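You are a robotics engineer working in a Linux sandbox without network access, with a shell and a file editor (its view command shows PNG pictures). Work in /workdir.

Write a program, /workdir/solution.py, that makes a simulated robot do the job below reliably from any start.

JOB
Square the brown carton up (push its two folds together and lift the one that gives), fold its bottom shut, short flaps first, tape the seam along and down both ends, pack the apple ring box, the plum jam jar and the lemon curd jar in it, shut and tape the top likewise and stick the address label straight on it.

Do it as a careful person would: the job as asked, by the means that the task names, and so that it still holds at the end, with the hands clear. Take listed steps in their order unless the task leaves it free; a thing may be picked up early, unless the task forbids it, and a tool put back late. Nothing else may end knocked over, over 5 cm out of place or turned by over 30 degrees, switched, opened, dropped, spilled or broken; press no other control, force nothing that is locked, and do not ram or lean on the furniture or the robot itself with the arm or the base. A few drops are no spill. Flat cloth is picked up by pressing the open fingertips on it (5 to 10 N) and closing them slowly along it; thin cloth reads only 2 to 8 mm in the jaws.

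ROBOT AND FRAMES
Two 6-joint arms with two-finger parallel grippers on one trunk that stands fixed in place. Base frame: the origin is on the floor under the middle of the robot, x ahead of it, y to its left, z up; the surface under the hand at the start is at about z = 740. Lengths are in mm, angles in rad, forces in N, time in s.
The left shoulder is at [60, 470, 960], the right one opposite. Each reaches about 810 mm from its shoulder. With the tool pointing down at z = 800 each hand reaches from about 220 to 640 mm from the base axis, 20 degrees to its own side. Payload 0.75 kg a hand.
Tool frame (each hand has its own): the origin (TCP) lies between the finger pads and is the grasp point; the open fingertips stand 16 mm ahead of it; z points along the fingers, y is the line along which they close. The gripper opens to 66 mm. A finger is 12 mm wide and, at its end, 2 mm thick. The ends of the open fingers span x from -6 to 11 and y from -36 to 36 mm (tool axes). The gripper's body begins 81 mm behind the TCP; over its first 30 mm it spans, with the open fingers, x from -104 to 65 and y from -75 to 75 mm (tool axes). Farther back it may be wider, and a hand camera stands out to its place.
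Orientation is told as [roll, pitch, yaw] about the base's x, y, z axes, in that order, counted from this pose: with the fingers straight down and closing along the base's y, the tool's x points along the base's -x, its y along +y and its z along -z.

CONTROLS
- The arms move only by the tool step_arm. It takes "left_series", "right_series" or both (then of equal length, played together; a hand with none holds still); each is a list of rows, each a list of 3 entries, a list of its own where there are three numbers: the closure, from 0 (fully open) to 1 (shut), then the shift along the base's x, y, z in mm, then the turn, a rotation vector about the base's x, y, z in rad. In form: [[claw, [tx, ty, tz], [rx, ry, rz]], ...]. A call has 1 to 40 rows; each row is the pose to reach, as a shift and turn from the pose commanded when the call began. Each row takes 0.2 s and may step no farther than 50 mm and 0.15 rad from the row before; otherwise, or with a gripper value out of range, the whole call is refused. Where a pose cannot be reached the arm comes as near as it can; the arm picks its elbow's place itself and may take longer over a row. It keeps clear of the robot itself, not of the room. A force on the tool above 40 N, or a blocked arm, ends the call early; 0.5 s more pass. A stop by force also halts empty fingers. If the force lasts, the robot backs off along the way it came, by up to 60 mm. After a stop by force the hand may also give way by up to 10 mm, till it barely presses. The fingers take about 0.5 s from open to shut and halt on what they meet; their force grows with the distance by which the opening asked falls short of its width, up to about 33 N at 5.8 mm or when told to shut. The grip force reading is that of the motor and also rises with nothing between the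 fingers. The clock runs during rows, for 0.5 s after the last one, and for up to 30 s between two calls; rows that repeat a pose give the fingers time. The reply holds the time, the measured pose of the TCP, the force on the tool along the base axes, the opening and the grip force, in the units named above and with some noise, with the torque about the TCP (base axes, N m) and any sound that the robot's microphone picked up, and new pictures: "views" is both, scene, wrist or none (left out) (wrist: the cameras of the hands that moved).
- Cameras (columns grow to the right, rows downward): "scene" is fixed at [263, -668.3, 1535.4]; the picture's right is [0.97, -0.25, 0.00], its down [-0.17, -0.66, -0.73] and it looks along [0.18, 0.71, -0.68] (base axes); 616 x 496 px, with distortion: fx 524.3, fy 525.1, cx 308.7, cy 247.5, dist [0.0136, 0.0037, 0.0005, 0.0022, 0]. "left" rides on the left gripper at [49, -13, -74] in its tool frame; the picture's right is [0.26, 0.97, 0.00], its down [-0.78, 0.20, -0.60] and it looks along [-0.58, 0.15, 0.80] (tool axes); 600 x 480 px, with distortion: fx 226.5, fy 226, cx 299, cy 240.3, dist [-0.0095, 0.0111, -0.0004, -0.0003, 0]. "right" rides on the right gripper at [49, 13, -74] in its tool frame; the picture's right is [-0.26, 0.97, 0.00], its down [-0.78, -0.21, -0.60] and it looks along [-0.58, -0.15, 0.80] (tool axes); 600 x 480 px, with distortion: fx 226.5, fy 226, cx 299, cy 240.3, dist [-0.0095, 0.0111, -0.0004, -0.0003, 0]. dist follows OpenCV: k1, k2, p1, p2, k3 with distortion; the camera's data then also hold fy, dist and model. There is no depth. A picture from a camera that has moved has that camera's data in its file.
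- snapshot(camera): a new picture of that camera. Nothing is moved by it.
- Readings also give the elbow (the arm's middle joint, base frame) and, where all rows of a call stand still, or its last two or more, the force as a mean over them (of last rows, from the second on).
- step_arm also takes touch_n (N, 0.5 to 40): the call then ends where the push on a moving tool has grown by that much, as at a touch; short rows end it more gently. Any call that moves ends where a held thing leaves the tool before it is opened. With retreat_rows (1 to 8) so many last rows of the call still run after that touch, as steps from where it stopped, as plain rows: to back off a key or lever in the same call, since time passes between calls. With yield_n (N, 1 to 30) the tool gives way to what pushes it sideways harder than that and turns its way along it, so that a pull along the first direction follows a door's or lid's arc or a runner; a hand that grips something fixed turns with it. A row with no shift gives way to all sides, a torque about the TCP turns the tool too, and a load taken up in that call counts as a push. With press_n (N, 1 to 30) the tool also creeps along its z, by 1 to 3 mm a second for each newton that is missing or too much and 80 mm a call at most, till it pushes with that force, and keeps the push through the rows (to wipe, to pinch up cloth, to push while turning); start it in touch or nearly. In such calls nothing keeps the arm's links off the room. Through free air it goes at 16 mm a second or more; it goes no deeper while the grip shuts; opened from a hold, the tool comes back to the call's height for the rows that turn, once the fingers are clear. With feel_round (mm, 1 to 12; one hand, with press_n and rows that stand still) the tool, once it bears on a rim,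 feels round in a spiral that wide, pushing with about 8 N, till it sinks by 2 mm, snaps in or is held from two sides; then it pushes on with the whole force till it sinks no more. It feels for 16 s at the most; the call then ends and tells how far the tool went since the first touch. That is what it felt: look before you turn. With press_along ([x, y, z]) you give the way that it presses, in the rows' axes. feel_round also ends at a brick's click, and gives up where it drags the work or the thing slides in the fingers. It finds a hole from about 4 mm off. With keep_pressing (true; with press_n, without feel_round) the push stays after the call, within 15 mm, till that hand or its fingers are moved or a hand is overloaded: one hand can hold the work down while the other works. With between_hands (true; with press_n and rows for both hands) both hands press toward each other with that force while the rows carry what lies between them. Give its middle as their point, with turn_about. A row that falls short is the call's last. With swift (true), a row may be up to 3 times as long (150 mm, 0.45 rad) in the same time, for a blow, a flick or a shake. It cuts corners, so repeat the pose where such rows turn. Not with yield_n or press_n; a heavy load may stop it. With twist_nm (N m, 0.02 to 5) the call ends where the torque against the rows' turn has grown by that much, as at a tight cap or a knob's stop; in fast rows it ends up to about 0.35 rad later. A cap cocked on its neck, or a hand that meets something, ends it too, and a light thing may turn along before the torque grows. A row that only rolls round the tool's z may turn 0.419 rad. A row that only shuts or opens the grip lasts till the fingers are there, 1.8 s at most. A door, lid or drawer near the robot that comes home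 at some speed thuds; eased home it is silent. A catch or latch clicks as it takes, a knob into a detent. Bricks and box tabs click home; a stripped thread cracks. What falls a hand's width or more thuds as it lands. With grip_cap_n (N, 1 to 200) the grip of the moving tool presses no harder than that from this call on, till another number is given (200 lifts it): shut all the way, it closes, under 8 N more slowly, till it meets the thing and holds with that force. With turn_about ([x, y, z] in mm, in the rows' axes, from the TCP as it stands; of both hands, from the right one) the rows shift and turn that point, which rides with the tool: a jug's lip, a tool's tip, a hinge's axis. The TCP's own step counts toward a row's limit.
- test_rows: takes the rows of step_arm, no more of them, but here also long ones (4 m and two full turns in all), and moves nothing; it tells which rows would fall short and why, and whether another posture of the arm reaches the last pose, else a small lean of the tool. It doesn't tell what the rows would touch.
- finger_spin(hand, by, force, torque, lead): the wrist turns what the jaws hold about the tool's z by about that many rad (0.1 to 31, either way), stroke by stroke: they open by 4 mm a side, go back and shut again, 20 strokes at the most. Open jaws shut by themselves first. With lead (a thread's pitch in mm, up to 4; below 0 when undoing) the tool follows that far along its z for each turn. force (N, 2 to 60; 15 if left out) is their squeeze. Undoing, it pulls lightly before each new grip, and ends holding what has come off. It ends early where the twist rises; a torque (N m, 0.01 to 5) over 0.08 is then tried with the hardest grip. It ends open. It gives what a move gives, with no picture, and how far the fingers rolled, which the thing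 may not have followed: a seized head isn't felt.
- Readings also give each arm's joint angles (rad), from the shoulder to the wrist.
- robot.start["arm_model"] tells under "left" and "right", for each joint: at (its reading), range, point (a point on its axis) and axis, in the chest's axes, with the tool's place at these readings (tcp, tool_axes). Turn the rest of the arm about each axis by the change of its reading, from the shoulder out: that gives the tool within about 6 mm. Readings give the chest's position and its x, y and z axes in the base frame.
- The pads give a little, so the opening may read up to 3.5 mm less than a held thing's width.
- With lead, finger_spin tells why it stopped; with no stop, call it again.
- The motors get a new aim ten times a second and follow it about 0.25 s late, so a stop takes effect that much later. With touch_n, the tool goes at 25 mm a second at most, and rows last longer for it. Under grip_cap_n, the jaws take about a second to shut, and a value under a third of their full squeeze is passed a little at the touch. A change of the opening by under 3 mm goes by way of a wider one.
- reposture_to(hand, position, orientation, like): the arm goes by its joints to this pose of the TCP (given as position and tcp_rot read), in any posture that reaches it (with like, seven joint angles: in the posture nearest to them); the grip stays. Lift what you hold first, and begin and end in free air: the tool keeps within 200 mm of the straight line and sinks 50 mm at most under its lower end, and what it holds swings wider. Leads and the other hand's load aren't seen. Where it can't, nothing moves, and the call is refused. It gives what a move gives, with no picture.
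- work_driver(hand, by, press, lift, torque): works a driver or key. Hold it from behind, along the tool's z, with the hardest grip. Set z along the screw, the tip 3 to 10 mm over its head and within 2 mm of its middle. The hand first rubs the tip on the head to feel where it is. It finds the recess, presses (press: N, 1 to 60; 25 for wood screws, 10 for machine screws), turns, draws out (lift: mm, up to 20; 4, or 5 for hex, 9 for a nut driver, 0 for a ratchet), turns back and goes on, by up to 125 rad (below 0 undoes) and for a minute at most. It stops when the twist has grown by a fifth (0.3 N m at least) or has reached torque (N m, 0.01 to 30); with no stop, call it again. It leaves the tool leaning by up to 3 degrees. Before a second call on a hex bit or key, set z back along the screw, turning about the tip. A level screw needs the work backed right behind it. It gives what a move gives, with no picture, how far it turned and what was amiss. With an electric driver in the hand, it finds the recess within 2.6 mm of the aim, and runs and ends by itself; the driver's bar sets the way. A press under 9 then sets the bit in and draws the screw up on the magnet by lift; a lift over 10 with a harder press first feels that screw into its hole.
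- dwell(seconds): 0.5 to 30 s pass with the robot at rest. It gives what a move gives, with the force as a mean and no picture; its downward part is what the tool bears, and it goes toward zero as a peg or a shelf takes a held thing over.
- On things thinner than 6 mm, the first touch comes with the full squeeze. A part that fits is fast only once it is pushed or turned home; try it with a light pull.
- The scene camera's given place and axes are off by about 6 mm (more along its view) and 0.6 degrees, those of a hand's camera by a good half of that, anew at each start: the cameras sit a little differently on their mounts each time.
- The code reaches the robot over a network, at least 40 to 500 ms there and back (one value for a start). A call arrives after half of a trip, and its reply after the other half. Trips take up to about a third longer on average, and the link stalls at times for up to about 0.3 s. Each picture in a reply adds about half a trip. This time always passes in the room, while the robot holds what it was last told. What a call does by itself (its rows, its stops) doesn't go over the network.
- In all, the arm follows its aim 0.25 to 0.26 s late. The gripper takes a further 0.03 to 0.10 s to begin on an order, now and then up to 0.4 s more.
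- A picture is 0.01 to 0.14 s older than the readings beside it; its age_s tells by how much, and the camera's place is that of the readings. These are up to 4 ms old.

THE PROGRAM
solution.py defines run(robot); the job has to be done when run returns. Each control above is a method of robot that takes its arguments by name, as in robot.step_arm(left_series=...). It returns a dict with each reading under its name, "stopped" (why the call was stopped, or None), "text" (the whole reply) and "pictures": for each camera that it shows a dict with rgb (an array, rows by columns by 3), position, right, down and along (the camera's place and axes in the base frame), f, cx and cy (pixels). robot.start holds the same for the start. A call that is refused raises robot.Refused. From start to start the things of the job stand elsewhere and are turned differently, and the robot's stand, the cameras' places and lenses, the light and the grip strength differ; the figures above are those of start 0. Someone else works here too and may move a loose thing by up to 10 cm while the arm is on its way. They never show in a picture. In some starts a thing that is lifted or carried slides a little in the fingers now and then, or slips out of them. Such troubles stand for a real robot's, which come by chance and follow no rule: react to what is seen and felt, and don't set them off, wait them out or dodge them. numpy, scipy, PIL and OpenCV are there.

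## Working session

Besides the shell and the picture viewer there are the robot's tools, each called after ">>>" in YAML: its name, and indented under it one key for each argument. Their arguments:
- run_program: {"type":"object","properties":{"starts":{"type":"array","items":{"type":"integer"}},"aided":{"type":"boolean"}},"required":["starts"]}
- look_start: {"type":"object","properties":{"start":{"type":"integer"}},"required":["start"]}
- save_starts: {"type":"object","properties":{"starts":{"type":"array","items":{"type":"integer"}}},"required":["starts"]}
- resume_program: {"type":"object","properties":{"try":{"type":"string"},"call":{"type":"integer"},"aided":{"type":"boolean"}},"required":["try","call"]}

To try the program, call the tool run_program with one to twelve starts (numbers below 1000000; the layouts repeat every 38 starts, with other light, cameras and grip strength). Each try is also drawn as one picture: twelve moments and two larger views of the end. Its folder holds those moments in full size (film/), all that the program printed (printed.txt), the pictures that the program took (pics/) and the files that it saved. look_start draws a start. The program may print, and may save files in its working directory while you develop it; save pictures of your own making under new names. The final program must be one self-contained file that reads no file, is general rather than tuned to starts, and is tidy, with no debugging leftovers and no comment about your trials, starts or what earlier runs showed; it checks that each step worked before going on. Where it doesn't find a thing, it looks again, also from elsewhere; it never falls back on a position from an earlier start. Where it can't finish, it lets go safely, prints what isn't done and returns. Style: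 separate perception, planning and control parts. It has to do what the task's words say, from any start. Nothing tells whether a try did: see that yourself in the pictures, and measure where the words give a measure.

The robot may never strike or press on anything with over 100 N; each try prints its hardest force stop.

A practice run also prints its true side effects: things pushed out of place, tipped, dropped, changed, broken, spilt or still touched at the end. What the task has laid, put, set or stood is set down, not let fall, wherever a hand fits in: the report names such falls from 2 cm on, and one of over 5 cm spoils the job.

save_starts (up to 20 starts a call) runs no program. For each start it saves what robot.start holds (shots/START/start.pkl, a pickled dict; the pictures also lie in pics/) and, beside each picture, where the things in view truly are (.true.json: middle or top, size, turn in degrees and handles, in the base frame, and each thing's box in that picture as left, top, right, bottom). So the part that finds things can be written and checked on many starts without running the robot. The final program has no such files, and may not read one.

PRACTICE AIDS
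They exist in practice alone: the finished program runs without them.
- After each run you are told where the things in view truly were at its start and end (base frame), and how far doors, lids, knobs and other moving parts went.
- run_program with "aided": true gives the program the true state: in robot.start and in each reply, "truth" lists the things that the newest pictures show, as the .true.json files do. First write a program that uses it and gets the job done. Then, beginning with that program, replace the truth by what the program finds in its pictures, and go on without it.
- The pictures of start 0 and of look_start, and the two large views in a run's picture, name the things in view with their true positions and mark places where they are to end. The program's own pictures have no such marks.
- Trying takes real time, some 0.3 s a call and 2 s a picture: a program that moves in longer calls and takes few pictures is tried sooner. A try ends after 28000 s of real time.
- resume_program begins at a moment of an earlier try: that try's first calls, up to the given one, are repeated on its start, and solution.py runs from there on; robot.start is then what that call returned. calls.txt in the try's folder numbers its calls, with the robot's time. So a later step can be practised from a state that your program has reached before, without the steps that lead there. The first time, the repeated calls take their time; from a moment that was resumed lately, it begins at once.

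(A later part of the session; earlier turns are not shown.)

```bash
cd /workdir; cat src/5_control.py; cat dev/hook.py dev/sim.py
```

```text
# =============================================================================
# Control
# =============================================================================

FRICTION = np.radians(vec(0.08, 0.66, 0.40, 0.18, 0.20, 0.15))   # by which each joint trails
SOFTNESS = np.radians(vec(0.95, 0.17, 0.12, 0.70, 0.60, 2.00))   # rad for a N m at each joint
OPENING = 66.0

Row = namedtuple("Row", "command closure goal way push")


class Arm:
    """One arm: where it is, where it was sent, and what it carries and presses with."""

    def __init__(self, body, hand, reply):
        self.body, self.hand = body, hand
        self.nominal = self.chain = Chain(hand)
        self.mount = np.zeros(6)
        self.let_go()
        self.read(reply)
        self.closure = float(np.clip(1 - self.gap / OPENING, 0, 1))
        self.start_over()

    def read(self, reply):
        def reading(name):
            return np.array(reply[f"{self.hand}_{name}"], float)

        self.read_pose = Pose(reading("position"),
                              Rotation.from_euler("xyz", reading("tcp_rot")).as_matrix() @ DOWN)
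        coarse = np.delete(reading("joint angles"), 2)
        fine = self.nominal.nearest(self.read_pose, coarse)
        self.q = fine if fine is not None and np.abs(fine - coarse).max() < 0.05 else coarse
        self.force, self.gap = reading("wrist_force"), float(reading("finger_gap"))

    def start_over(self):
        """Take the present posture as the one that was asked for."""
        self.goal, self.way, self.push, self.trim = self.q, np.zeros(6), ZERO, ZERO
        self.aim, self.command = self.pose, self.command_for(self.q, self.way, ZERO)
        self.astray = True

    def calibrate(self, errors):
        self.chain, self.mount = Chain(self.hand, errors[:6], errors[6:9]), errors[9:]
        self.aim = self.chain.pose(self.goal)

    def carry(self, mass, centre, balls=(), point=FINGERTIP[2] * Z):
        """Note a load (kg), its covering balls and the point that presses; tool frame."""
        self.load, self.held, self.point = (mass, centre), np.reshape(balls, (-1, 4)), point

    def let_go(self):
        self.carry(0.0, ZERO)

    @property
    def pose(self):
        return self.chain.pose(self.q)

    @property
    def flipped(self):
        return bool(self.goal[4] < 0)

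    @property
    def tip(self):
        p, R = self.pose
        return p + R[:, 2] * FINGERTIP[2]

    def miss(self):
        """From where the pressing point is to where it should be."""
        pose = self.pose
        return self.aim.p - pose.p + (self.aim.R - pose.R) @ self.point

    def shape(self, closure=None):
        gap = self.gap if closure is None else OPENING * (1 - closure)
        return np.vstack([gripper_balls(self.hand, gap), self.held])

    def balls(self):
        middles, radii = self.chain.balls(self.q, self.shape())
        return middles[0], radii

    def command_for(self, q, way, push):
        """Pose to command so that the soft joints come to rest at q while pressing with push."""
        elbow, wrist, p, R = self.nominal.links(q + np.vstack([np.zeros(6), np.eye(6) * 1e-5]))
        moment = (0.97 * elbow + 0.46 * wrist + 0.115 * (wrist + R[..., 2] * 45)
                  + 0.6 * (wrist + R @ vec(-12, 0, 105)) + self.load[0] * (p + R @ self.load[1])
                  - 0.165 * elbow)
        work = 9.81 * moment[:, 2] + (p + R @ self.point) @ push
        torque = (work[1:] - work[0]) / 1e-5 / 1000
        return self.nominal.pose(q + FRICTION * way + SOFTNESS * torque)

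    def go(self, *poses, push=None, closure=None, **options):
        """Move along straight lines; see Body.go."""
        return self.body.go({self.hand: list(poses)}, {self.hand: push}, {self.hand: closure}, **options)

    def shift(self, *shifts, **options):
        return self.go(*[moved(self.aim, d) for d in shifts], **options)

    def grip(self, closure, hold=4, **options):
        return self.go(self.aim, closure=closure, hold=hold, **options)

    def settle(self, tolerance=0.7, rounds=2):
        """Trim away what the model of the joints has missed."""
        for _ in range(rounds):
            if np.abs(self.miss()).max() > tolerance:
                self.trim = np.clip(self.trim + self.miss(), -20, 20)
                self.go(self.aim)


class Body:
    """Both arms and the link to the robot."""

    def __init__(self, robot):
        self.robot, self.reply = robot, robot.start
        self.arms = {hand: Arm(self, hand, robot.start) for hand in HANDS}
        self.scene_errors = np.zeros(6)

    def take(self, reply):
        self.reply = reply
        for arm in self.arms.values():
            arm.read(reply)

    def calibrate(self, errors):
        self.scene_errors = errors["scene"]
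        for hand, arm in self.arms.items():
            arm.calibrate(errors[hand])

    def other(self, arm):
        return self.arms[LEFT if arm.hand == RIGHT else RIGHT]

    def view_of(self, name, picture):
        blockers = [np.column_stack(arm.balls()) for arm in self.arms.values()]
        view = View(name, picture, np.vstack(blockers), self.arms.get(name))
        if name in self.arms:
            chain = self.arms[name].chain
            return view.corrected(np.r_[chain.offsets, chain.shoulder - Chain(name).shoulder,
                                        self.arms[name].mount])
        return view.corrected(self.scene_errors)

    def snapshot(self, name):
        self.take({**self.reply, **self.robot.snapshot(camera=name)})
        return self.view_of(name, self.reply["pictures"][name])

    def go(self, poses, pushes=None, closures=None, step=30, least=1, hold=1, learn=None, most=25):
        """Move hands along straight lines through their poses, in step with each other.

        The pushes are reached at the end and then stay.  With learn, a mask over
        the base's axes, what is missed at the end is added to the later moves.
        """
        goals = {hand: [] for hand in poses}
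        for targets in itertools.zip_longest(*poses.values()):
            legs = {}
            for hand, target in zip(poses, targets):
                arm = self.arms[hand]
                start = arm.chain.pose(goals[hand][-1] if goals[hand] else arm.goal)
                legs[hand] = start, start if target is None else moved(target, arm.trim)
            far = max(max(norm(b.p - a.p) / step, norm(spin_of(b.R @ a.R.T)) / min(0.1, step / 80))
                      for a, b in legs.values())
            count = max(int(np.ceil(far - 1e-6)), least, 1)
            for (hand, (a, b)), i in itertools.product(legs.items(), range(count)):
                arm, pose = self.arms[hand], between(a, b, (i + 1) / count)
                q = arm.chain.solve(pose, arm.flipped)
                if arm.chain.room(q) < 0 or np.abs(q - (goals[hand] or [arm.goal])[-1]).max() > 1:
                    raise Unreachable(f"the {hand} hand cannot get to {pose.p.round()}")
                goals[hand].append(q)
        self.play(goals, pushes or {}, closures or {}, hold)
        for hand in poses:
            arm = self.arms[hand]
            arm.aim = poses[hand][-1]
            if learn is not None:
                arm.trim = np.clip(arm.trim + 0.8 * learn * arm.miss(), -most, most)

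    def play(self, goals, pushes, closures, hold):
        """Send each hand through its list of postures."""
        rows = {}
        for hand, postures in goals.items():
            arm = self.arms[hand]
            push = arm.push if pushes.get(hand) is None else pushes[hand]
            closure = arm.closure if closures.get(hand) is None else closures[hand]
            rows[hand] = [Row(arm.command, arm.closure, arm.goal, arm.way, arm.push)]
            for i, q in enumerate(postures + postures[-1:] * hold):
                share, last = min(1, (i + 1) / len(postures)), rows[hand][-1]
                way = np.clip(last.way + (q - last.goal) / np.radians(0.12), -1, 1)
                force = arm.push + (push - arm.push) * share
                rows[hand].append(Row(arm.command_for(q, way, force),
                                      arm.closure + (closure - arm.closure) * share, q, way, force))
        steps, i = list(zip(*rows.values())), 1
        while i < len(steps):
            pairs = list(zip(steps[i - 1], steps[i]))
            if any(norm(b.command.p - a.command.p) > 48
                   or norm(spin_of(b.command.R @ a.command.R.T)) > 0.145 for a, b in pairs):
                steps.insert(i, [b._replace(command=between(a.command, b.command, 0.5)) for a, b in pairs])
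            else:
                i += 1
        for i in range(1, len(steps), 40):
            self.send(dict(zip(rows, zip(*steps[i:i + 40]))))

    def send(self, rows):
        series = {}
        for hand, part in rows.items():
            p, R = self.arms[hand].command
            series[hand + "_series"] = [[float(np.clip(row.closure, 0, 1)), (row.command.p - p).tolist(),
                                         spin_of(row.command.R @ R.T).tolist()] for row in part]
        self.take(self.robot.step_arm(**series))
        short = [hand for hand in rows if f"{hand} hand out of reach" in self.reply["text"]]
        for hand, part in rows.items():
            arm = self.arms[hand]
            arm.command, arm.closure, arm.goal, arm.way, arm.push = part[-1]
            if self.reply["stopped"] or hand in short:
                arm.start_over()
        if self.reply["stopped"] or short:
            raise Stopped(self.reply["stopped"] or f"the {short[0]} hand fell short")

    def space(self, arm, boxes, closure=None):
        return Space(arm.chain, arm.shape(closure), boxes, self.other(arm).balls())

    def travel(self, arm, pose, boxes, flipped=None, closure=None, margin=25):
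        """Go to a pose by a free route, with the wrist bent as it is unless told otherwise."""
        for bent in (arm.flipped, not arm.flipped) if flipped is None else (flipped,):
            end = arm.chain.solve(pose, bent)
            if arm.chain.room(end) > 0:
                break
        else:
            raise Unreachable(f"the {arm.hand} hand cannot get to {pose.p.round()}")
        for attempt in range(3):
            try:
                self.follow(arm, self.space(arm, boxes, closure).route(arm.goal, end, margin, attempt), closure)
                break
            except Stopped:
                if attempt == 2:
                    raise
        if arm.astray:
            arm.command, arm.astray = arm.command_for(arm.q, arm.way, ZERO), False
            self.swing(arm, [end], closure)
        arm.aim, arm.trim = pose, ZERO

    def follow(self, arm, route, closure):
        pending, last = [], arm.goal
        for q in route:
            if q[4] * last[4] < 0:
                middle, reach = last[4] / (last[4] - q[4]), 0.25 / abs(last[4] - q[4])
                self.swing(arm, pending + [last + (q - last) * max(0, middle - reach)], closure)
                self.bend_over(arm, last + (q - last) * min(1, middle + reach))
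                pending = []
            pending.append(q)
            last = q
        self.swing(arm, pending, closure)
        if np.abs(arm.q - last).max() > 0.2:
            arm.start_over()
            raise Stopped(f"the {arm.hand} arm did not follow its route")

    def swing(self, arm, postures, closure=None):
        """Move the joints evenly from one posture to the next."""
        goals = [arm.goal]
        for q in postures:
            line = np.linspace(goals[-1], q, 40)
            _, _, p, _ = arm.chain.links(line)
            far = np.linalg.norm(np.diff(p, axis=0), axis=1).max() * 39
            count = max(far / 36, np.abs(q - goals[-1]).max() / 0.12, norm((q - goals[-1])[3:]) / 0.14)
            goals += list(np.linspace(goals[-1], q, int(count) + 2)[1:])
        self.play({arm.hand: goals[1:]}, {arm.hand: ZERO}, {arm.hand: closure}, 1)

    def bend_over(self, arm, q):
        """Pass the straight wrist, which rows of poses cannot be trusted to do."""
        command = arm.command_for(q, np.zeros(6), ZERO)
        try:
            self.take(self.robot.reposture_to(
                hand=arm.hand, position=command.p.tolist(), like=np.insert(q, 2, 0).tolist(),
                orientation=Rotation.from_matrix(command.R @ DOWN).as_euler("xyz").tolist()))
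            arm.command, arm.goal, arm.way, arm.astray = command, q, np.zeros(6), False
        except self.robot.Refused:
            self.swing(arm, [q])
        if np.abs(arm.q - q).max() > 0.3:
            arm.start_over()
            raise Stopped(f"the {arm.hand} wrist did not bend over")


# ---------------------------------------------------------------- dev harness
import pickle,time,os,glob,copyreg
np.set_printoptions(precision=1,suppress=True,linewidth=200)
_LOG=[None]
def log(*a):
    if _LOG[0] is None: _LOG[0]=open('log.txt','w')
    print(*a,file=_LOG[0],flush=True)
class Spy:
    def __init__(s,r):
        s.r=r; s.start=r.start; s.Refused=r.Refused; s.n=0; s.T={}; s.seen=set(); s.o=r.start; s.see(r.start)
    def see(s,o):
        if o.get('truth'): s.seen=set()
        for t in o.get('truth') or []: k=t['name'].replace('brown carton ',''); s.T[k]=t; s.seen.add(k)
        x=[l for l in o.get('text','').split('\n') if l and not l.startswith(('left_','right_','left joints','right joints','time','chest','pictures','truth','taken','stopped: None'))]
        if x and s.n: log('   txt #%d'%s.n,' | '.join(x)[:200])
        s.o={**s.o,**o}
    def __getattr__(s,k):
        if k.startswith('__'): raise AttributeError(k)
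        f=getattr(s.r,k)
        def call(**a):
            try: o=f(**a)
            except s.Refused as e: log('   REFUSED',k,str(e)[:100]); raise
            s.n+=1; s.see(o); return o
        return call
def _pack(v):
    d=dict(v.__dict__); d['rgb']=cv2.imencode('.jpg',v.rgb[...,::-1],[1,98,cv2.IMWRITE_JPEG_SAMPLING_FACTOR,cv2.IMWRITE_JPEG_SAMPLING_FACTOR_444])[1]
    return {k:(tuple(x) if isinstance(x,Pose) else x) for k,x in d.items() if k!='cache'}
def unpack(d):
    v=View.__new__(View); v.__dict__.update(d); v.rgb=cv2.imdecode(d['rgb'],1)[...,::-1].copy(); v.given=Pose(*d['given']); v.cache={}
    if 'tool' in d: v.tool=Pose(*d['tool'])
    return v
"""offline kinematic dry run of the whole job over layouts: python3 dev/sim.py [layouts] ; V=1 verbose"""
import sys,os,traceback; sys.path.insert(0,'/workdir/tmp')
import sol as S, pickle, numpy as np, time
from sol import *
np.set_printoptions(precision=0,suppress=True,linewidth=200)
W=pickle.load(open('/workdir/data/layouts.pkl','rb')); VERB=int(os.environ.get('V',0))
class Robot:
    class Refused(Exception): pass
    def reposture_to(s,**k): s.jumps+=1; raise s.Refused()
def where():
    return '/'.join('%s:%d'%(f.name,f.lineno) for f in traceback.extract_stack() if f.filename.endswith('sol.py') and f.lineno>JOB0)[-60:]
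JOB0=[i for i,l in enumerate(open('/workdir/tmp/sol.py')) if l.startswith('class Job')][0]
def dry(n,jit=0):
    T,m=W[n]; r=Robot(); r.jumps=0; r.start=pickle.load(open(f'/workdir/shots/{n}/start.pkl','rb')); j=Job(r); b=j.body; clock=[0,0]; low={}; notes=[]; rng=np.random.default_rng(jit)
    def send(rows):
        k=len(next(iter(rows.values()))); clock[0]+=.2*k+.8; Q={h:np.array([x.goal for x in rows[h]]) if h in rows else np.tile(a.goal,(k,1)) for h,a in b.arms.items()}
        B={h:a.chain.balls(Q[h],a.shape(rows[h][-1].closure if h in rows else None)) for h,a in b.arms.items()}
        d=(np.linalg.norm(B[LEFT][0][:,:,None]-B[RIGHT][0][:,None],axis=3)-B[LEFT][1][:,None]-B[RIGHT][1]).min(); D={'arms':d}
        for h in rows:
            a=b.arms[h]; P,rad=B[h]; keep=np.r_[np.ones(10,bool),a.shape()[:,2]<-20] ; keep[28:]=False
            D[h[0]+'-plat']=Space(a.chain,a.shape(),[]).clearance(Q[h]).min()-8
            if j.scene:
                D[h[0]+'-leaf']=(distances(P,j.scene.furniture[2])-rad).min()
                D[h[0]+'-table']=(distances(P,j.scene.furniture[0])-rad)[:,keep].min()
                for nm,pl in j.scene.places.items():
                    if nm!=FLAT_CARTON and not(nm==GUN and (j.in_hand or 'gun' in where())) and not(nm in GOODS and 'pick' in where()) and not (nm==LABEL and 'label' in where()): D[h[0]+'-'+nm[:5]]=(distances(P,solid(nm,pl))-rad).min()
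                c=j.scene.carton
                if c and 'fold' not in where() and 'pack' not in where(): D[h[0]+'-cart']=(distances(P,c.solid)-rad)[:,keep].min()
            if 'travel' not in where(): D[h[0]+'-room']=min(min(a.chain.room(q),abs(q[4])-.17) for q in Q[h])*100-1
            a.command,a.closure,a.goal,a.way,a.push=rows[h][-1]; a.q=a.goal; a.gap=66*(1-a.closure)
            if a.closure==1 and ('pick' in where() or len(a.held)): a.gap=48 if j.in_hand is None else 22
        if VERB>1: print(where(),{k:round(v) for k,v in D.items() if v<20},*[np.degrees(Q[h][-1]) for h in rows])
        for k,v in D.items():
            if v<3 and v<low.get(k,(99,))[0]: low[k]=(v,where().split('/')[-1])
    b.send=send
    def req(c,t):
        if 'no free' in t or 'reach' in t: REQ(c,t)
    S.require=req
    def survey():
        j.scene=sc=Scene(level(T.get('mat',m),0))
        for nm in GOODS+(LABEL,): sc.places[nm]=vec(*T[nm]['centre'][:2],wrapped(T[nm]['yaw']+90*(nm==LABEL),180))
        g=T.get('blue tape gun',dict(centre=[m[0]+35,m[1]-330],yaw=10)); sc.places[GUN]=vec(*g['centre'][:2],g['yaw'])
        c=T.get('brown carton',dict(centre=[m[0]-10,m[1]+70],yaw=-100)); sc.places[FLAT_CARTON]=vec(*(vec(*c['centre'])+heading(c['yaw'])*80)[:2],c['yaw'])
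        j.rest(j.right); j.rest(j.left)
    j.survey=survey
    def look(*a,**k): clock[1]+=2; return 0
    def lookc(*a,**k):
        clock[1]+=3; c=j.scene.carton
        if jit and 'centre' in where() and 'reach' not in where() and norm((c.middle-j.scene.spot)*FLAT)<1: d=rng.uniform(-1,1,3)*(16,16,5); j.scene.carton=c._replace(x=c.x+d[0],y=c.y+d[1],yaw=c.yaw+d[2])
        return 0
    j.look_again=look; j.look_at_carton=lookc; j.look_at_gun=lambda:True
    for nm in('move_aside','slide_flat_carton'):
        def wrap(f,nm=nm):
            def g(*a):
                p=dict(j.scene.places); f(*a); k=a[0] if nm=='move_aside' else FLAT_CARTON; notes.append('%s%s>%s'%(k[:4],p[k],j.scene.places[k]))
            return g
        setattr(j,nm,wrap(getattr(j,nm)))
    t0=time.time(); res='ok'
    for what,step in j.steps():
        if VERB: print('==',what,int(clock[0]))
        try: step()
        except Trouble as e: res='FAIL %s: %s @%s'%(what,e,'/'.join('%s:%d'%(f.name,f.lineno) for f in traceback.extract_tb(e.__traceback__) if f.lineno>JOB0)); break
    print(n,res,'t=%d pics=%d jumps=%d cpu=%d'%(*clock,r.jumps,time.time()-t0),' '.join('%s:%d@%s'%(k,*v) for k,v in low.items()),*(notes if os.environ.get('N') else ()),flush=True)
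REQ=S.require
for n in list(map(int,sys.argv[1:])) or range(38): dry(n,int(os.environ.get('J',0)))
```

```bash
cd /workdir; sed -n 1,380p src/6_job.py
```

```text
# =============================================================================
# The job
# =============================================================================

EVERY_WAY = np.ones(3)


def require(condition, complaint):
    if not condition:
        raise Trouble(complaint)


class Job:
    """The steps of the job, and the looks and moves that they share."""

    def __init__(self, robot):
        self.body = Body(robot)
        self.left, self.right = self.body.arms.values()
        self.scene = None
        self.in_hand = None    # the gun's pose in the right tool's frame, while it is held

    def steps(self):
        return [("find the things", self.survey),
                ("make room for the carton", self.make_room),
                ("square the carton up", self.square_up),
                ("stand the carton bottom up", self.roll),
                ("fold the bottom shut", self.fold_shut),
                ("tape the bottom", self.tape),
                ("lay the carton down", self.roll),
                ("stand the carton upright", self.roll),
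                ("pack the plum jam jar", lambda: self.pack(JAM, 1, 1)),
                ("pack the apple ring box", lambda: self.pack(APPLES, -1, 1)),
                ("pack the lemon curd jar", lambda: self.pack(CURD, 1, -1)),
                ("fold the top shut", self.fold_shut),
                ("tape the top", self.tape),
                ("stick the label on", self.stick_label)]

    # ---- looking ------------------------------------------------------------

    def travel(self, arm, pose, *without, **options):
        self.body.travel(arm, pose, self.scene.solids(*without), **options)

    def space(self, arm, *without, closure=None):
        return self.body.space(arm, self.scene.solids(*without), closure)

    def pictures(self, *arms):
        return [self.body.snapshot(name) for name in ["scene"] + [arm.hand for arm in arms]]

    def rest(self, arm):
        """Bring a hand out of the way, to where its camera has the work in view."""
        side = -arm.chain.sign
        pose = viewpoint(vec(340, 290 if side > 0 else -430, 1090), vec(420, -115 + 170 * side, 800), 90 * side)
        self.travel(arm, pose, flipped=False, closure=0)

    def tour(self, arm, target, count, solids=None):
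        """Pictures of a target from different sides."""
        solids = solids or self.scene.solids()
        options = [option for distance in (330, 400)
                   for option in viewpoints(self.body.space(arm, solids, 0), target, distance, (8, 25, 42))]
        for _, pose in varied(options, arm.goal, count) if options else ():
            try:
                self.body.travel(arm, pose, solids, False, 0)
            except Unreachable:
                continue
            yield self.body.snapshot(arm.hand)

    def survey(self):
        """Calibrate the arms and cameras on the mat, and find the things round it."""
        mat = rough_mat([self.body.snapshot("scene")])
        if mat is None:
            mat = rough_mat(self.pictures(self.left, self.right))
        require(mat is not None, "the mat is not in view")
        self.scene = Scene(mat)
        unknown = [slab(0, 1000, -1200, 600, 830), slab(mat[0] + 200, 1000, mat[1] - 300, mat[1] + 300, 1005)]
        self.rest(self.right)
        views = []
        for count in (6, 4):
            for arm in self.left, self.right:
                views += self.tour(arm, level(mat, MAT), count, unknown)
                views += self.tour(arm, level(mat - Y * 340 * arm.chain.sign, 780), 1, unknown)
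                self.rest(arm)
            views += self.pictures(self.left, self.right)
            errors, self.scene.mat, marks = calibrate(views, mat)
            good = [view.name for view, found in zip(views, marks) if found > 60]
            if min(good.count(hand) for hand in HANDS) >= 5:
                break
        else:
            raise Trouble("the cameras could not be calibrated")
        self.body.calibrate(errors)
        for name in (FLAT_CARTON, GUN, LABEL, *GOODS):
            self.search(name, views)

    def search(self, name, views):
        """Find a thing anywhere on its part of the table, looking from more sides if need be."""
        side = {FLAT_CARTON: 0, GUN: -1}.get(name, 1)
        middle = self.scene.mat + Y * 330 * side
        place = find(views, name, middle, 230 if side > 0 else 160, self.scene.mat)
        if place is None:
            arm = self.left if side > 0 else self.right
            self.rest(self.body.other(arm))
            views = list(self.tour(arm, level(middle, 780), 3))
            self.rest(arm)
            place = find(views + self.pictures(), name, middle, 300, self.scene.mat)
        require(place is not None, f"the {name} is not to be seen")
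        self.scene.places[name] = place

    def look_again(self, name, *arms):
        """Find a thing anew from where the hands are; tells how far it is from where it was."""
        before, views = self.scene.places[name], self.pictures(*arms)
        place = find(views, name, level(before, 0), 25, self.scene.mat)
        if place is None:
            self.search(name, views)
            return np.inf
        self.scene.places[name] = place
        turned = wrapped(place[2] - before[2], 180) if len(KINDS[name].yaws) > 1 else 0
        return norm(np.r_[place[:2] - before[:2], turned])

    def look_at_carton(self, *arms, free=()):
        """Find the opened carton anew; free hands may be moved for that.  Tells how far it went."""
        before, views = self.scene.carton, self.pictures(*arms)
        for span, arm in [(24, None), (120, None)] + [(120, arm) for arm in free]:
            if arm:
                views = list(self.tour(arm, before.middle, 2))
                self.rest(arm)
                views += self.pictures()
            carton, found = find_carton(views, before, span)
            if found.share > 0.4 and found.count > 40:
                self.scene.carton = carton
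                return norm(np.subtract(carton[:3], before[:3]))
        raise Trouble("the carton is not to be seen as it should be")

    # ---- moving the goods ---------------------------------------------------

    def headings(self, arm, name, place):
        return grasp_headings(self.scene, self.space(arm, closure=0), name, place)

    def pick(self, arm, name, toward):
        """Take one of the goods up; False if it has to be tried anew."""
        place = self.scene.places[name]
        self.travel(arm, moved(grasp(name, place, toward), Z * 70), flipped=False, closure=0, margin=20)
        if self.look_again(name, arm) > 12:
            return False
        if name == APPLES:
            toward += wrapped(self.scene.places[name][2] - toward, 180)
        place = self.scene.places[name]
        pose = grasp(name, place, toward)
        arm.go(moved(pose, Z * 30), step=14)
        arm.settle(1)
        arm.go(pose, step=6)
        arm.grip(1)
        thing = solid(name, place)
        along = [-32, 0, 32] if name == APPLES else [0]
        balls = [[*(thing.centre + thing.R[:, 0] * s - pose.p) @ pose.R, 44] for s in along]
        arm.carry(0.15, (thing.centre - pose.p) @ pose.R, balls, ZERO)
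        arm.shift(Z * 30, step=8)
        if not 40 < arm.gap < 56:
            arm.let_go()
            arm.grip(0)
            arm.shift(Z * 40)
            self.look_again(name, arm)
            return False
        del self.scene.places[name]
        return True

    def carry(self, arm, pose, height):
        """Carry what is held to a pose, in straight lines by way of a height if that can be done."""
        space = self.space(arm)
        for extra, drawn_in in itertools.product((0, 50), (0, 40, 80)):
            way = [Pose(level(p + unit(FLAT * (arm.chain.shoulder - p)) * drawn_in, height + extra), R)
                   for p, R in (arm.aim, pose)]
            if space.bend_for([arm.aim] + way + [pose], -30, [False]) is False and space.bend_for(way, 8, [False]) is False:
                return arm.go(*way, pose, step=20)
        return self.travel(arm, pose, flipped=False, margin=15)

    def move_aside(self, name, cost, then=None):
        """Move one of the goods to the cheapest free place, which another hand is then to reach."""
        for attempt in range(5):
            start = self.scene.places[name]
            places = sorted(free_places(self.scene, name), key=cost)
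            plans = ((arm, place, self.headings(arm, name, place)) for arm in (self.left, self.right)
                     if arm is not then and self.headings(arm, name, start) for place in places
                     if then is None or self.headings(then, name, place))
            arm, place, headings = next((plan for plan in plans if plan[2]), (None,) * 3)
            require(arm, f"no free place for the {name}")
            self.rest(self.body.other(arm))
            if not self.pick(arm, name, self.headings(arm, name, start)[0]):
                continue
            on_mat = (np.abs(place - self.scene.mat)[:2] < MAT_HALF).all()
            pose = moved(grasp(name, place, headings[0]), Z * 2 * on_mat)
            self.carry(arm, moved(pose, Z * 25), 895)
            arm.settle(1.5, 1)
            arm.let_go()
            arm.go(pose, step=5)
            arm.grip(0)
            arm.shift(Z * 70, step=12)
            self.scene.places[name] = place
            self.look_again(name, arm)
            return self.rest(arm)
        raise Trouble(f"the {name} could not be picked up")

    def pack(self, name, end, side):
        """Set one of the goods down in the carton, toward an end and a side."""
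        arm = self.right
        self.centre_carton(30)
        for attempt in range(6):
            if not self.headings(arm, name, self.scene.places[name]):
                self.move_aside(name, lambda place: norm(place[:2] - (330, 40)), arm)
            self.rest(self.left)
            headings = self.headings(arm, name, self.scene.places[name])
            if headings and self.pick(arm, name, headings[0]):
                break
        else:
            raise Trouble(f"the {name} could not be picked up")

        def over(inward, height):
            return in_carton(self.scene.carton, name, end, side, inward, height)

        self.carry(arm, over(20, 190), 1000)
        if self.look_at_carton(self.left, arm) > 1:
            arm.go(over(20, 190))
        arm.settle(1.5, 1)
        arm.go(over(12, 60), step=14)
        arm.go(over(0, 15), step=8)
        arm.let_go()
        arm.go(over(0, -2), step=4)
        arm.grip(0, hold=2, least=4)
        arm.go(over(4, 30), step=6)
        arm.go(over(19, 150), step=15)
        arm.shift(Z * 30)

    # ---- squaring -----------------------------------------------------------

    def make_room(self):
        """Move the goods that are in the way, and slide the flat carton to where both hands reach it."""
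        scene = self.scene

        def set_aside(name):
            start = scene.places[name]
            self.move_aside(name, lambda place: 0.3 * norm((place - start)[:2]) + place[0] * 0.2
                            + abs(footprint(solid(name, place))[:, 1].min() - 70))

        for name in GOODS:
            if in_the_way(scene, name, scene.places[name]):
                set_aside(name)
        spaces = {arm.hand: self.space(arm, closure=0.4) for arm in (self.left, self.right)}
        for attempt in range(6):
            if can_square(scene, spaces, scene.places[FLAT_CARTON]):
                return
            place = squaring_place(scene, spaces)
            if place is None:
                set_aside(min(GOODS, key=lambda name: footprint(solid(name, scene.places[name]))[:, 1].min()))
            else:
                self.slide_flat_carton(place)
        raise Trouble("the flat carton is out of reach")

    def slide_flat_carton(self, goal):
        def on_top(place, height):
            return tip(level(place, 754 + height), lean(heading(place[2] + 180), 12))

        arm, start = self.right, self.scene.places[FLAT_CARTON]
        self.rest(self.left)
        self.travel(arm, on_top(start, 60), flipped=False, closure=0)
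        if self.look_again(FLAT_CARTON, self.left, arm) > 12:
            return
        start = self.scene.places[FLAT_CARTON]
        arm.go(on_top(start, 8), step=15)
        arm.go(on_top(start, 0), push=-Z * 7, least=4)
        pull = unit(level(goal - start, 0)) * 2.5
        for share in (0.3, 0.6, 0.85, 1):
            arm.go(on_top(start + (goal - start) * share, 0), push=pull - Z * 7, step=6, least=3, learn=FLAT)
        arm.go(Pose(arm.pose.p - arm.trim, arm.aim.R), push=ZERO, least=3)
        arm.shift(Z * 120)
        self.scene.places[FLAT_CARTON] = goal
        self.rest(arm)
        self.look_again(FLAT_CARTON, self.left, arm)

    def square_up(self):
        """Open the flat carton past square, so that it springs back to it, and leave it on a short wall."""
        body, scene, left, right = self.body, self.scene, self.left, self.right

        def squeeze(crease, u, opened, rocked, force, *tilts):
            *poses, line = squeezing(crease, u, opened, rocked, tilts)
            body.go({LEFT: poses[:1], RIGHT: poses[1:]}, {LEFT: line * force, RIGHT: -line * force}, step=10)

        for height, force in (0, 16), (1.5, 17), (-1.5, 18), (3, 19), (0, 20), (-3, 20):
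            self.make_room()
            for arm, pose in zip((left, right), at_folds(scene.places[FLAT_CARTON], 16, 70)):
                self.travel(arm, pose, flipped=False, closure=0.4, margin=15)
            if self.look_again(FLAT_CARTON, left, right) > 8:
                continue
            place = scene.places[FLAT_CARTON]
            u = heading(place[2])
            crease = level(place, MAT) + u * 25
            self.lift_fold(place, 6.8 + height, force)
            squeeze(crease, u, 35, 3, 11, 15, 40)
            if norm(left.tip - right.tip) < 366:
                break
            body.go({LEFT: [at_folds(place, 3, 0)[0]], RIGHT: [at_folds(place, 2, 9)[1]]}, step=8)
            body.go({hand: [pose] for hand, pose in zip(HANDS, at_folds(place, 14, 10))},
                    {LEFT: ZERO, RIGHT: ZERO}, least=3)
            body.go({hand: [pose] for hand, pose in zip(HANDS, at_folds(place, 16, 70))})
        else:
            raise Trouble("the fold does not give")
        del scene.places[FLAT_CARTON]
        for stage in (50, 10, 9, 18, 35), (70, 27, 7, 23, 35), (100, 43, 6, 42, 38), (135, 58, 8, 58, 46):
            squeeze(crease, u, *stage)
        require(norm(left.tip - right.tip) < 185, "the carton slipped from between the hands")
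        nearest = min(footprint(solid(name, scene.places[name]))[:, 1].min() for name in GOODS)
        goal = vec(scene.spot[0], min(scene.spot[1] + 80, nearest - 62), MAT)
        for at, along in (crease + Z * 20, u), (goal + Z * 20, -Y), (goal, -Y):
            squeeze(at, along, 135, 58, 8, 58, 46)
        for stage in (125, 68, 3, 60, 52), (110, 75, 2, 60, 55), (100, 78, 0, 60, 55):
            squeeze(goal, -Y, *stage)
        right.shift(-Y * 35, step=10)
        body.go({LEFT: [moved(left.aim, vec(0, 35, 15))], RIGHT: [moved(right.aim, vec(0, -10, 60))]}, step=10)
        body.go({LEFT: [moved(left.aim, vec(-20, 60, 50))], RIGHT: [moved(right.aim, vec(-20, -50, 90))]})
        scene.carton = Carton(goal[0] + 5, goal[1] - 110, 0, 8, 0, "open", "open")

    def lift_fold(self, place, height, force):
        """Push the folds together, the right fingertips in the crack of theirs, and lift that one."""
        body, left, right = self.body, self.left, self.right
        u = heading(place[2])
        body.go({hand: [pose] for hand, pose in zip(HANDS, at_folds(place, 13, 20))}, step=15, learn=FLAT)
        body.go({LEFT: [at_folds(place, 6, -4)[0]], RIGHT: [at_folds(place, 8, height)[1]]}, step=6)
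        right.settle(0.6)
        body.go({LEFT: [at_folds(place, 3, -4)[0]], RIGHT: [at_folds(place, 2, height)[1]]},
                {LEFT: u * 6, RIGHT: -u * 8}, least=4)
        for angle, share in (4, 0.75), (8, 1):
            line = u * cos(angle) + Z * sin(angle)
            fold = level(place, MAT + height) - u * 185 + line * 372
            body.go({LEFT: [left.aim], RIGHT: [tip(fold, right.aim.R)]},
                    {LEFT: u * force * share * 0.7, RIGHT: -line * force * share}, step=8)

    # ---- moving the opened carton -------------------------------------------

    def reach_for_walls(self, poses_for, flipped, closure):
        """Bring both hands near the long walls, to poses that follow the carton as it is seen."""
        for attempt in range(4):
            for hand, pose in poses_for(self.scene.carton).items():
                self.travel(self.body.arms[hand], pose, flipped=flipped, closure=closure, margin=20)
            if self.look_at_carton(self.left, self.right) < 10:
                return
        raise Trouble("the carton does not stay in its place")

    def clamp(self, poses, n, force, **options):
        self.body.go({hand: [step[hand] for step in poses] for hand in HANDS},
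                     {LEFT: -n * force, RIGHT: n * force}, **options)

    def trim_together(self, mask):
        """Trim away what both hands miss in the mean, which leaves their squeeze as it is."""
        miss = (self.left.miss() + self.right.miss()) / 2
        for arm in self.left, self.right:
            arm.trim = np.clip(arm.trim + mask * miss, -25, 25)

    def roll(self):
        """Clamp the carton by its long walls and roll it a quarter turn away from the robot."""
        rolls = self.scene.carton.rolls
        ahead, above, first, last_tilt = ((-20, 37, -90, 65), (-5, 15, -80, 50), (-18, 50, -90, 42))[rolls]

        def hold(carton):
            return carton.middle + carton.e * ahead + Z * above

        def wall(carton):
            return 82 + (0 if rolls % 2 else 100 * abs(sin(carton.skew)))

        if rolls == 1:
            self.centre_carton(45)
        else:
            self.look_at_carton(self.left, self.right, free=(self.right, self.left))
        self.reach_for_walls(lambda c: clamping(hold(c) + Z * 30, c.yaw, first, wall(c) + 36, 65), True, 0.2)
        carton = self.scene.carton
        after = carton._replace(x=self.scene.spot[0], y=self.scene.spot[1], yaw=0, skew=0, rolls=rolls + 1)
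        start = hold(carton) - carton.n * above * sin(carton.skew) * (rolls % 2 == 0) * 0
        end = after.middle + X * above - Z * ahead
        self.clamp([clamping(start, carton.yaw, first, wall(carton) + 18, 65)], carton.n, 0, step=15)
        self.trim_together(EVERY_WAY)
        self.clamp([clamping(start, carton.yaw, first, 82, 65)], carton.n, 0, step=8)
        self.clamp([clamping(start, carton.yaw, first, 82, 65)], carton.n, 7, least=4)
```

```bash
cd /workdir; sed -n 381,730p src/6_job.py
```

```text
        require(150 < norm(self.left.tip - self.right.tip) < 190, "the carton is not between the hands")

        def rolled(share, height):
            return clamping(level(start + (end - start) * share, height), carton.yaw * (1 - share),
                            first + 90 * share, 82, 65 + (last_tilt - 65) * share)

        top = 935 if rolls == 0 else 942
        self.clamp([rolled(i / 9, top + min(0, end[2] + 40 - top) * max(0, i - 5) / 4) for i in range(10)],
                   Y, 7, step=12)
        for height in range(32, -17, -8):
            self.trim_together(FLAT * (height > 10))
            self.clamp([rolled(1, end[2] + height)], Y, 7, step=6)
            borne = -(self.left.miss()[2] + self.right.miss()[2]) / 2
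            if height == 32:
                unborne = borne
            elif borne - unborne > 4:
                break
        self.clamp([rolled(1, end[2] + height)], Y, 0, least=3)
        self.scene.carton = after
        self.leave_walls()

    def leave_walls(self):
        for shift, step in (vec(0, 28, 0), 8), (vec(-10, 45, 70), 25):
            self.body.go({LEFT: [moved(self.left.aim, shift)], RIGHT: [moved(self.right.aim, shift * (1, -1, 1))]},
                         step=step)

    def centre_carton(self, tolerance, shift=ZERO):
        """Find the standing carton and, if it is too far off, slide it to the work spot between both hands."""
        def hold(carton):
            return carton.middle + Z * (-25 if carton.rolls == 1 else 25)

        goal = self.scene.spot + shift
        for attempt in range(3):
            self.look_at_carton(self.left, self.right, free=(self.right, self.left))
            carton = self.scene.carton
            if norm((carton.middle - goal) * FLAT) < tolerance and abs(carton.yaw) < tolerance / 3:
                return
            self.reach_for_walls(lambda c: clamping(hold(c) + Z * 30, c.yaw, 0, 125, 42), False, 0)
            carton = self.scene.carton
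            self.clamp([clamping(hold(carton), carton.yaw, 0, 100, 42)], carton.n, 0, step=15)
            self.clamp([clamping(hold(carton), carton.yaw, 0, 82, 42)], carton.n, 6, step=5)
            for share in (0.5, 0.9, 1, 1):
                at = hold(carton) + (goal - carton.middle) * FLAT * share
                self.clamp([clamping(at, carton.yaw * (1 - share), 0, 82, 42)], Y, 6, step=8)
                self.trim_together(EVERY_WAY * 0.7)
            self.clamp([clamping(at, 0, 0, 82, 42)], Y, 0, least=3)
            self.scene.carton = carton._replace(x=goal[0], y=goal[1], yaw=0)
            self.leave_walls()
        raise Trouble("the carton could not be moved to where the hands reach it")

    # ---- folding ------------------------------------------------------------

    def set_flaps(self, state):
        self.scene.carton = self.scene.carton._replace(**{"bottom" if self.scene.carton.rolls == 1 else "top": state})

    def fold_shut(self):
        """Fold the upper flaps in, short ones first; the left hand ends holding both long ones."""
        self.centre_carton(28)
        self.fold_short_flaps()
        self.fold_left_flap()
        self.fold_right_flap()
        self.hand_over()

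    def fold_short_flaps(self):
        body, left, right = self.body, self.left, self.right

        def near(angle):
            c = self.scene.carton
            crease = c.rim - c.e * c.LONG - c.n * 20 - Z * 4
            return tip(behind_flap(crease, c.e, 55, angle), lean(heading(c.yaw - 15), 56) @ turn(Z, -30))

        def far(angle):
            c = self.scene.carton
            R = turn(c.e, 10) @ lean(-c.n, 0)
            point = behind_flap(c.rim + c.e * c.LONG - c.n * 4 - Z * 4, -c.e, 71, angle)
            return tip(point - c.e * 33 - R[:, 0] * FINGERTIP[0], R)

        for attempt in range(4):
            self.travel(left, moved(near(0), vec(-35, 0, 5)), flipped=False, closure=1)
            self.travel(right, moved(far(0), vec(15, 0, 40)), flipped=False, closure=0)
            if self.look_at_carton(left, right) < 10:
                break
            self.rest(right)
            self.centre_carton(28)
        carton = self.scene.carton
        e = carton.e
        body.go({LEFT: [moved(near(0), -e * 10)], RIGHT: [moved(far(0), e * 12)]}, step=8, learn=EVERY_WAY)
        for a, b in (0, 0), (12, 10), (28, 22), (44, 34), (60, 46):
            body.go({LEFT: [near(a)], RIGHT: [far(b)]}, {LEFT: e * 3 * (a > 0), RIGHT: -e * 3 * (a > 0)},
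                    step=8, learn=EVERY_WAY)
        for a, b in (74, 54), (84, 60):
            body.go({LEFT: [near(a)], RIGHT: [far(b)]}, {LEFT: -Z * 4, RIGHT: -Z * 2 - e}, step=8, learn=EVERY_WAY)
        for angle in 75, 88, 95:
            right.go(far(angle), push=-Z * 5, step=8, learn=EVERY_WAY)
        body.go({LEFT: [moved(left.aim, Z * 35 - e * 30)], RIGHT: [right.aim]}, {LEFT: ZERO, RIGHT: -Z * 8}, step=8)
        self.set_flaps(None)
        require(right.tip[2] < carton.rim[2] + 3, "the short flaps are not down")
        left.shift(Z * 40 - e * 70)

    def fold_left_flap(self):
        """Push the left flap over with one finger, which then stays on it, and draw the right hand out."""
        body, left, right = self.body, self.left, self.right

        def over(angle, radius, inward):
            c = self.scene.carton
            R = lean(-c.n, 48) @ turn(Z, -90)
            point = behind_flap(c.rim + c.n * (82 - inward) - c.e * 8, -c.n, radius, angle)
            return tip(point - R[:, 1] * np.sign(R[2, 1]) * 34 - R[:, 0] * FINGERTIP[0], R)

        n = self.scene.carton.n
        right.shift(-n * 16, step=8)
        self.travel(left, moved(over(0, 68, 0), n * 30 + Z * 20), flipped=False, closure=0, margin=15)
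        self.look_at_carton(left, right)
        for stage in (0, 68, 0), (15, 66, 4), (32, 64, 10), (48, 62, 16), (62, 58, 20):
            left.go(over(*stage), push=-n * 2 - Z * 4, step=8, learn=EVERY_WAY)
        body.go({LEFT: [over(*stage) for stage in ((68, 55, 21), (74, 51, 22), (80, 47, 23), (86, 44, 24))],
                 RIGHT: [moved(right.aim, Z * up - n * back) for up, back in ((20, 15), (45, 19), (72, 22), (100, 25))]},
                {LEFT: -Z * 8, RIGHT: ZERO}, step=7)
        left.trim = left.trim * FLAT
        left.go(over(90, 44, 24), push=-Z * 16, least=3)
        require(left.miss()[2] > -10, "the left flap is not down")

    def fold_right_flap(self):
        right = self.right

        def over(angle, inward):
            c = self.scene.carton
            return tip(behind_flap(c.rim - c.n * (106 - inward), c.n, 66, angle), lean(c.n, 35))

        n = self.scene.carton.n
        self.travel(right, moved(over(0, 0), -n * 31 + Z * 4), flipped=False, closure=0.4)
        self.look_at_carton(self.left, right)
        for stage in (0, 0), (15, 3), (30, 5), (45, 5), (60, 5):
            right.go(over(*stage), push=n * 3 - Z * 2, step=8, learn=EVERY_WAY, most=15)
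        for angle in 75, 88:
            right.go(over(angle, 5), push=-Z * 6, step=8, learn=EVERY_WAY, most=15)
        require(right.tip[2] < self.scene.carton.rim[2] + 15, "the right flap is not down")
        self.set_flaps("shut")

    def hand_over(self):
        """Put the left fingertips on both long flaps, near the robot, and free the right hand."""
        left, right = self.left, self.right
        self.look_at_carton(left, right)
        carton = self.scene.carton
        n, R = carton.n, lean(heading(carton.yaw - 50), 53)
        point = carton.rim - carton.e * 52 - n * 4 + Z * 8
        left.trim = ZERO
        left.go(moved(left.aim, Z * 75 + n * 25), push=ZERO, step=12)
        left.go(tip(point + n * 45 + Z * 85, R))
        for aside, up in (28, 56), (12, 28), (0, 5):
            left.go(tip(point + n * aside + Z * up, R), push=-Z * 3, step=8, learn=EVERY_WAY)
        left.trim = left.trim * FLAT
        left.go(tip(point - Z * 4, R), push=-Z * 22, least=3)
        right.go(moved(right.aim, Z * 80 - n * 40), push=ZERO, step=12)
        require(left.tip[2] < carton.rim[2] + 16, "the long flaps are not down")

    # ---- taping -------------------------------------------------------------

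    def tape(self):
        self.take_gun()
        self.run_tape()
        self.left.go(moved(self.left.aim, vec(0, 60, 70)), push=ZERO)
        self.put_gun_back()
        self.rest(self.left)
        self.rest(self.right)
        self.look_at_carton(self.left, self.right)

    def take_gun(self):
        arm = self.right
        for attempt in range(5):
            pose = compose(lying_gun(self.scene.places[GUN]), GUN_GRIP)
            self.travel(arm, moved(pose, Z * 80), flipped=False, closure=0.3, margin=20)
            if self.look_again(GUN, arm) > 12:
                continue
            pose = compose(lying_gun(self.scene.places[GUN]), GUN_GRIP)
            arm.go(moved(pose, Z * 30), step=12, learn=EVERY_WAY)
            arm.go(pose, step=8)
            arm.settle(1)
            arm.grip(1)
            self.hold_gun(inverse(GUN_GRIP))
            arm.shift(Z * 25, step=6)
            if 15 < arm.gap < 30 and self.look_at_gun():
                return arm.shift(Z * 130, step=15)
            self.put_gun_back()
        raise Trouble("the tape gun could not be picked up")

    def hold_gun(self, in_hand):
        balls = np.array([(34, 10, 0, 58), (*ROLLER, 30), (100, -35, 0, 30), (-130, -16, 0, 22), (-90, -16, 0, 22)])
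        balls[:, :3] = in_hand.p + balls[:, :3] @ in_hand.R.T
        self.in_hand = in_hand
        self.right.carry(0.3, in_hand.p + in_hand.R @ vec(30, -5, 0), balls, in_hand.p + in_hand.R @ ROLLER)

    def look_at_gun(self):
        """Measure how the gun sits in the hand; False if it is not to be seen there."""
        in_hand = find_in_hand(self.body.snapshot(RIGHT), GUN_LINES, self.in_hand)
        if in_hand is not None:
            self.hold_gun(in_hand)
        return in_hand is not None

    def put_gun_back(self):
        arm = self.right
        gun = lying_gun(self.scene.places[GUN])
        if norm(compose(arm.pose, self.in_hand).p - gun.p) > 50:
            self.travel(arm, compose(moved(gun, Z * 100), inverse(self.in_hand)), GUN, flipped=False)
            arm.go(compose(moved(gun, Z * 30), inverse(self.in_hand)), step=15)
        self.look_at_gun()
        pose = compose(gun, inverse(self.in_hand))
        arm.go(moved(pose, Z * 20), learn=EVERY_WAY)
        arm.let_go()
        arm.go(pose, step=5)
        arm.grip(0.3)
        self.in_hand = None
        arm.shift(Z * 90, step=15)
        require(self.look_again(GUN, arm) < 30, "the tape gun is not back in its place")

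    def run_tape(self):
        """Lay tape up the far wall, along the seam and down the near wall, and cut it there."""
        arm, left = self.right, self.left

        def roller_at(along, up, slant):
            carton = self.scene.carton
            R = gun_axes(carton, slant)
            return compose(Pose(carton.rim + carton.e * along + Z * (2 + up) - R @ ROLLER, R), inverse(self.in_hand))

        def roll_to(along, up, slant, facing=None, force=0, drag=0, least=1, hold=1):
            """Move the roller, pressing on a face whose normal is that far from the upright."""
            carton = self.scene.carton
            normal = ZERO if facing is None else carton.e * sin(facing) + Z * cos(facing)
            load = normal * force - np.cross(normal, carton.n) * drag
            across = gun_axes(carton, slant) @ unit(vec(36, 180, 0))
            give = 0.55 * load + 2.9 * across * (across @ load)
            arm.go(moved(roller_at(along, up, slant), -give), push=-load, step=5, least=least, hold=hold)
            miss = arm.miss()
            miss = miss - normal * (normal @ miss) if facing in (None, 0, 90, -90) else carton.n * (carton.n @ miss)
            arm.trim = np.clip(arm.trim + 0.7 * miss, -15, 15)

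        self.travel(arm, roller_at(145, 30, -14), GUN, flipped=False, margin=20)
        require(self.look_at_gun(), "the tape gun is not in the hand")
        self.look_at_carton(left, arm)
        arm.go(roller_at(135, -45, -12), step=10, learn=EVERY_WAY)
        roll_to(126, -45, -12)
        roll_to(120.5, -45, -12, 90, 6, least=4, hold=3)
        for stage in ((120.5, -25, -12, 90, 6), (120.5, -2, -12, 90, 6), (119, 9, -13, 55, 6), (112, 13, -14, 20, 8),
                      (100, 12, -15, 0, 12), (65, 12, -20, 0, 12), (25, 12, -24, 0, 12)):
            roll_to(*stage, drag=2, least=3)
        carton = self.scene.carton
        aside = tip(carton.rim + carton.n * 62 - carton.e * 10 + Z * 2, lean(-carton.n, 50))
        left.go(moved(left.aim, Z * 30), push=ZERO, least=2)
        left.trim = ZERO
        left.go(moved(aside, Z * 35), closure=1, step=15, learn=FLAT)
        left.go(aside, push=-Z * 22, step=8)
        for stage in (-25, 12, -32, 0, 12), (-70, 12, -42, 0, 11), (-104, 12, -52, 0, 9), (-114, 11, -55, 0, 4):
            roll_to(*stage, drag=2, least=3)
        roll_to(-128, 4, -57, least=3)
        roll_to(-130, -14, -58, least=3)
        for stage in (-120.5, -14, -58), (-120.5, -30, -58), (-120.5, -46, -58):
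            roll_to(*stage, -90, 6, 2, least=4)
        for stage in (-120.5, -46, -50), (-120.5, -46, -44), (-121.5, -46, -38):
            roll_to(*stage, -90, 6)
        roll_to(-145, -46, -42)
        arm.go(roller_at(-150, 50, -46), step=10)

    # ---- labelling ----------------------------------------------------------

    def label_way(self, pitch, aside):
        """Poses that take the label off its feeder."""
        place = self.scene.places[LABEL]
        u = heading(place[2])
        grip = label_grip(level(place, 815) - u * 40, u, pitch, aside)
        return [moved(grip, -u * back + Z * up) for back, up in
                ((50, 15), (28, 0), (0, 0), (15, 3), (40, 8), (80, 18), (105, 70))]

    def stick_label(self):
        body, scene, left, right = self.body, self.scene, self.left, self.right
        self.centre_carton(22, Y * 15)
        self.rest(right)
        for attempt in range(4):
            space = self.space(left, LABEL, closure=0.6)
            plans = [(pitch, aside) for aside in (-20, -30, -10, -40, 0) for pitch in (12, 17, 22)]
            plan = next((plan for plan in plans if space.bend_for(self.label_way(*plan), 6, [True])), None)
            require(plan, "the label is out of reach")
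            self.travel(left, self.label_way(*plan)[0], flipped=True, closure=0.6, margin=15)
            if self.look_again(LABEL, right) < 8:
                break
        _, near, grip, *pulls = self.label_way(*plan)
        left.go(near, step=8)
        left.settle()
        left.go(grip, step=6)
        left.settle()
        left.grip(1)
        left.go(*pulls, step=6)

        def over(along, up):
            c = scene.carton
            return label_grip(c.rim + c.n * 41 + c.e * along + Z * (2 + up), c.e, 17, plan[1])

        self.travel(left, over(-28, 75), flipped=True)
        self.look_at_carton(right)
        left.go(over(-28, 70))
        left.settle(1)
        for stage in (-29, 50), (-34, 35), (-38, 20), (-40, 11):
            left.go(over(*stage), step=5, learn=EVERY_WAY)
        carton = scene.carton

        def dab(along, aside=0):
            pose = tip(carton.rim + carton.n * (41 + aside) + carton.e * along + Z * 2, lean(carton.n, 20))
            right.go(moved(pose, Z * 14), step=12, learn=FLAT)
            right.go(pose, push=-Z * 8, step=4, least=3)
            right.go(moved(pose, Z * 14), push=ZERO, least=2)

        self.travel(right, tip(carton.rim + carton.n * 41 + carton.e * 42 + Z * 40, lean(carton.n, 20)), closure=1)
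        dab(42)
        dab(10)
        left.grip(0.85, hold=3)
        left.shift(-carton.e * 8 + Z, -carton.e * 25 + Z * 5, step=4)
        left.shift(-carton.e * 5 + Z * 60 + carton.n * 50)
        self.rest(left)
        for along, aside in (-20, 0), (-48, 24), (-48, -24), (48, -24), (48, 24):
            dab(along, aside)
        right.shift(Z * 60)
        self.rest(right)

    def give_up(self):
        """Put down what is held and draw both hands back, as far as that can be done."""
        def lift(arm):
            arm.go(moved(arm.pose, Z * 60), push=ZERO, step=10)

        moves = [lambda: lift(self.right), lambda: lift(self.left), lambda: self.in_hand and self.put_gun_back(),
                 lambda: self.rest(self.right), lambda: self.rest(self.left)]
        for move in moves if self.scene else ():
            try:
                move()
            except (Trouble, self.body.robot.Refused):
                continue


def run(robot):
    job = Job(robot)
    steps = job.steps()
    for i, (_, step) in enumerate(steps):
        try:
            step()
        except (Trouble, robot.Refused) as trouble:
            print(f"Stopped: {trouble}. Not done: {', '.join(what for what, _ in steps[i:])}.")
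            return job.give_up()
    print("The carton is packed, taped and labelled.")
```

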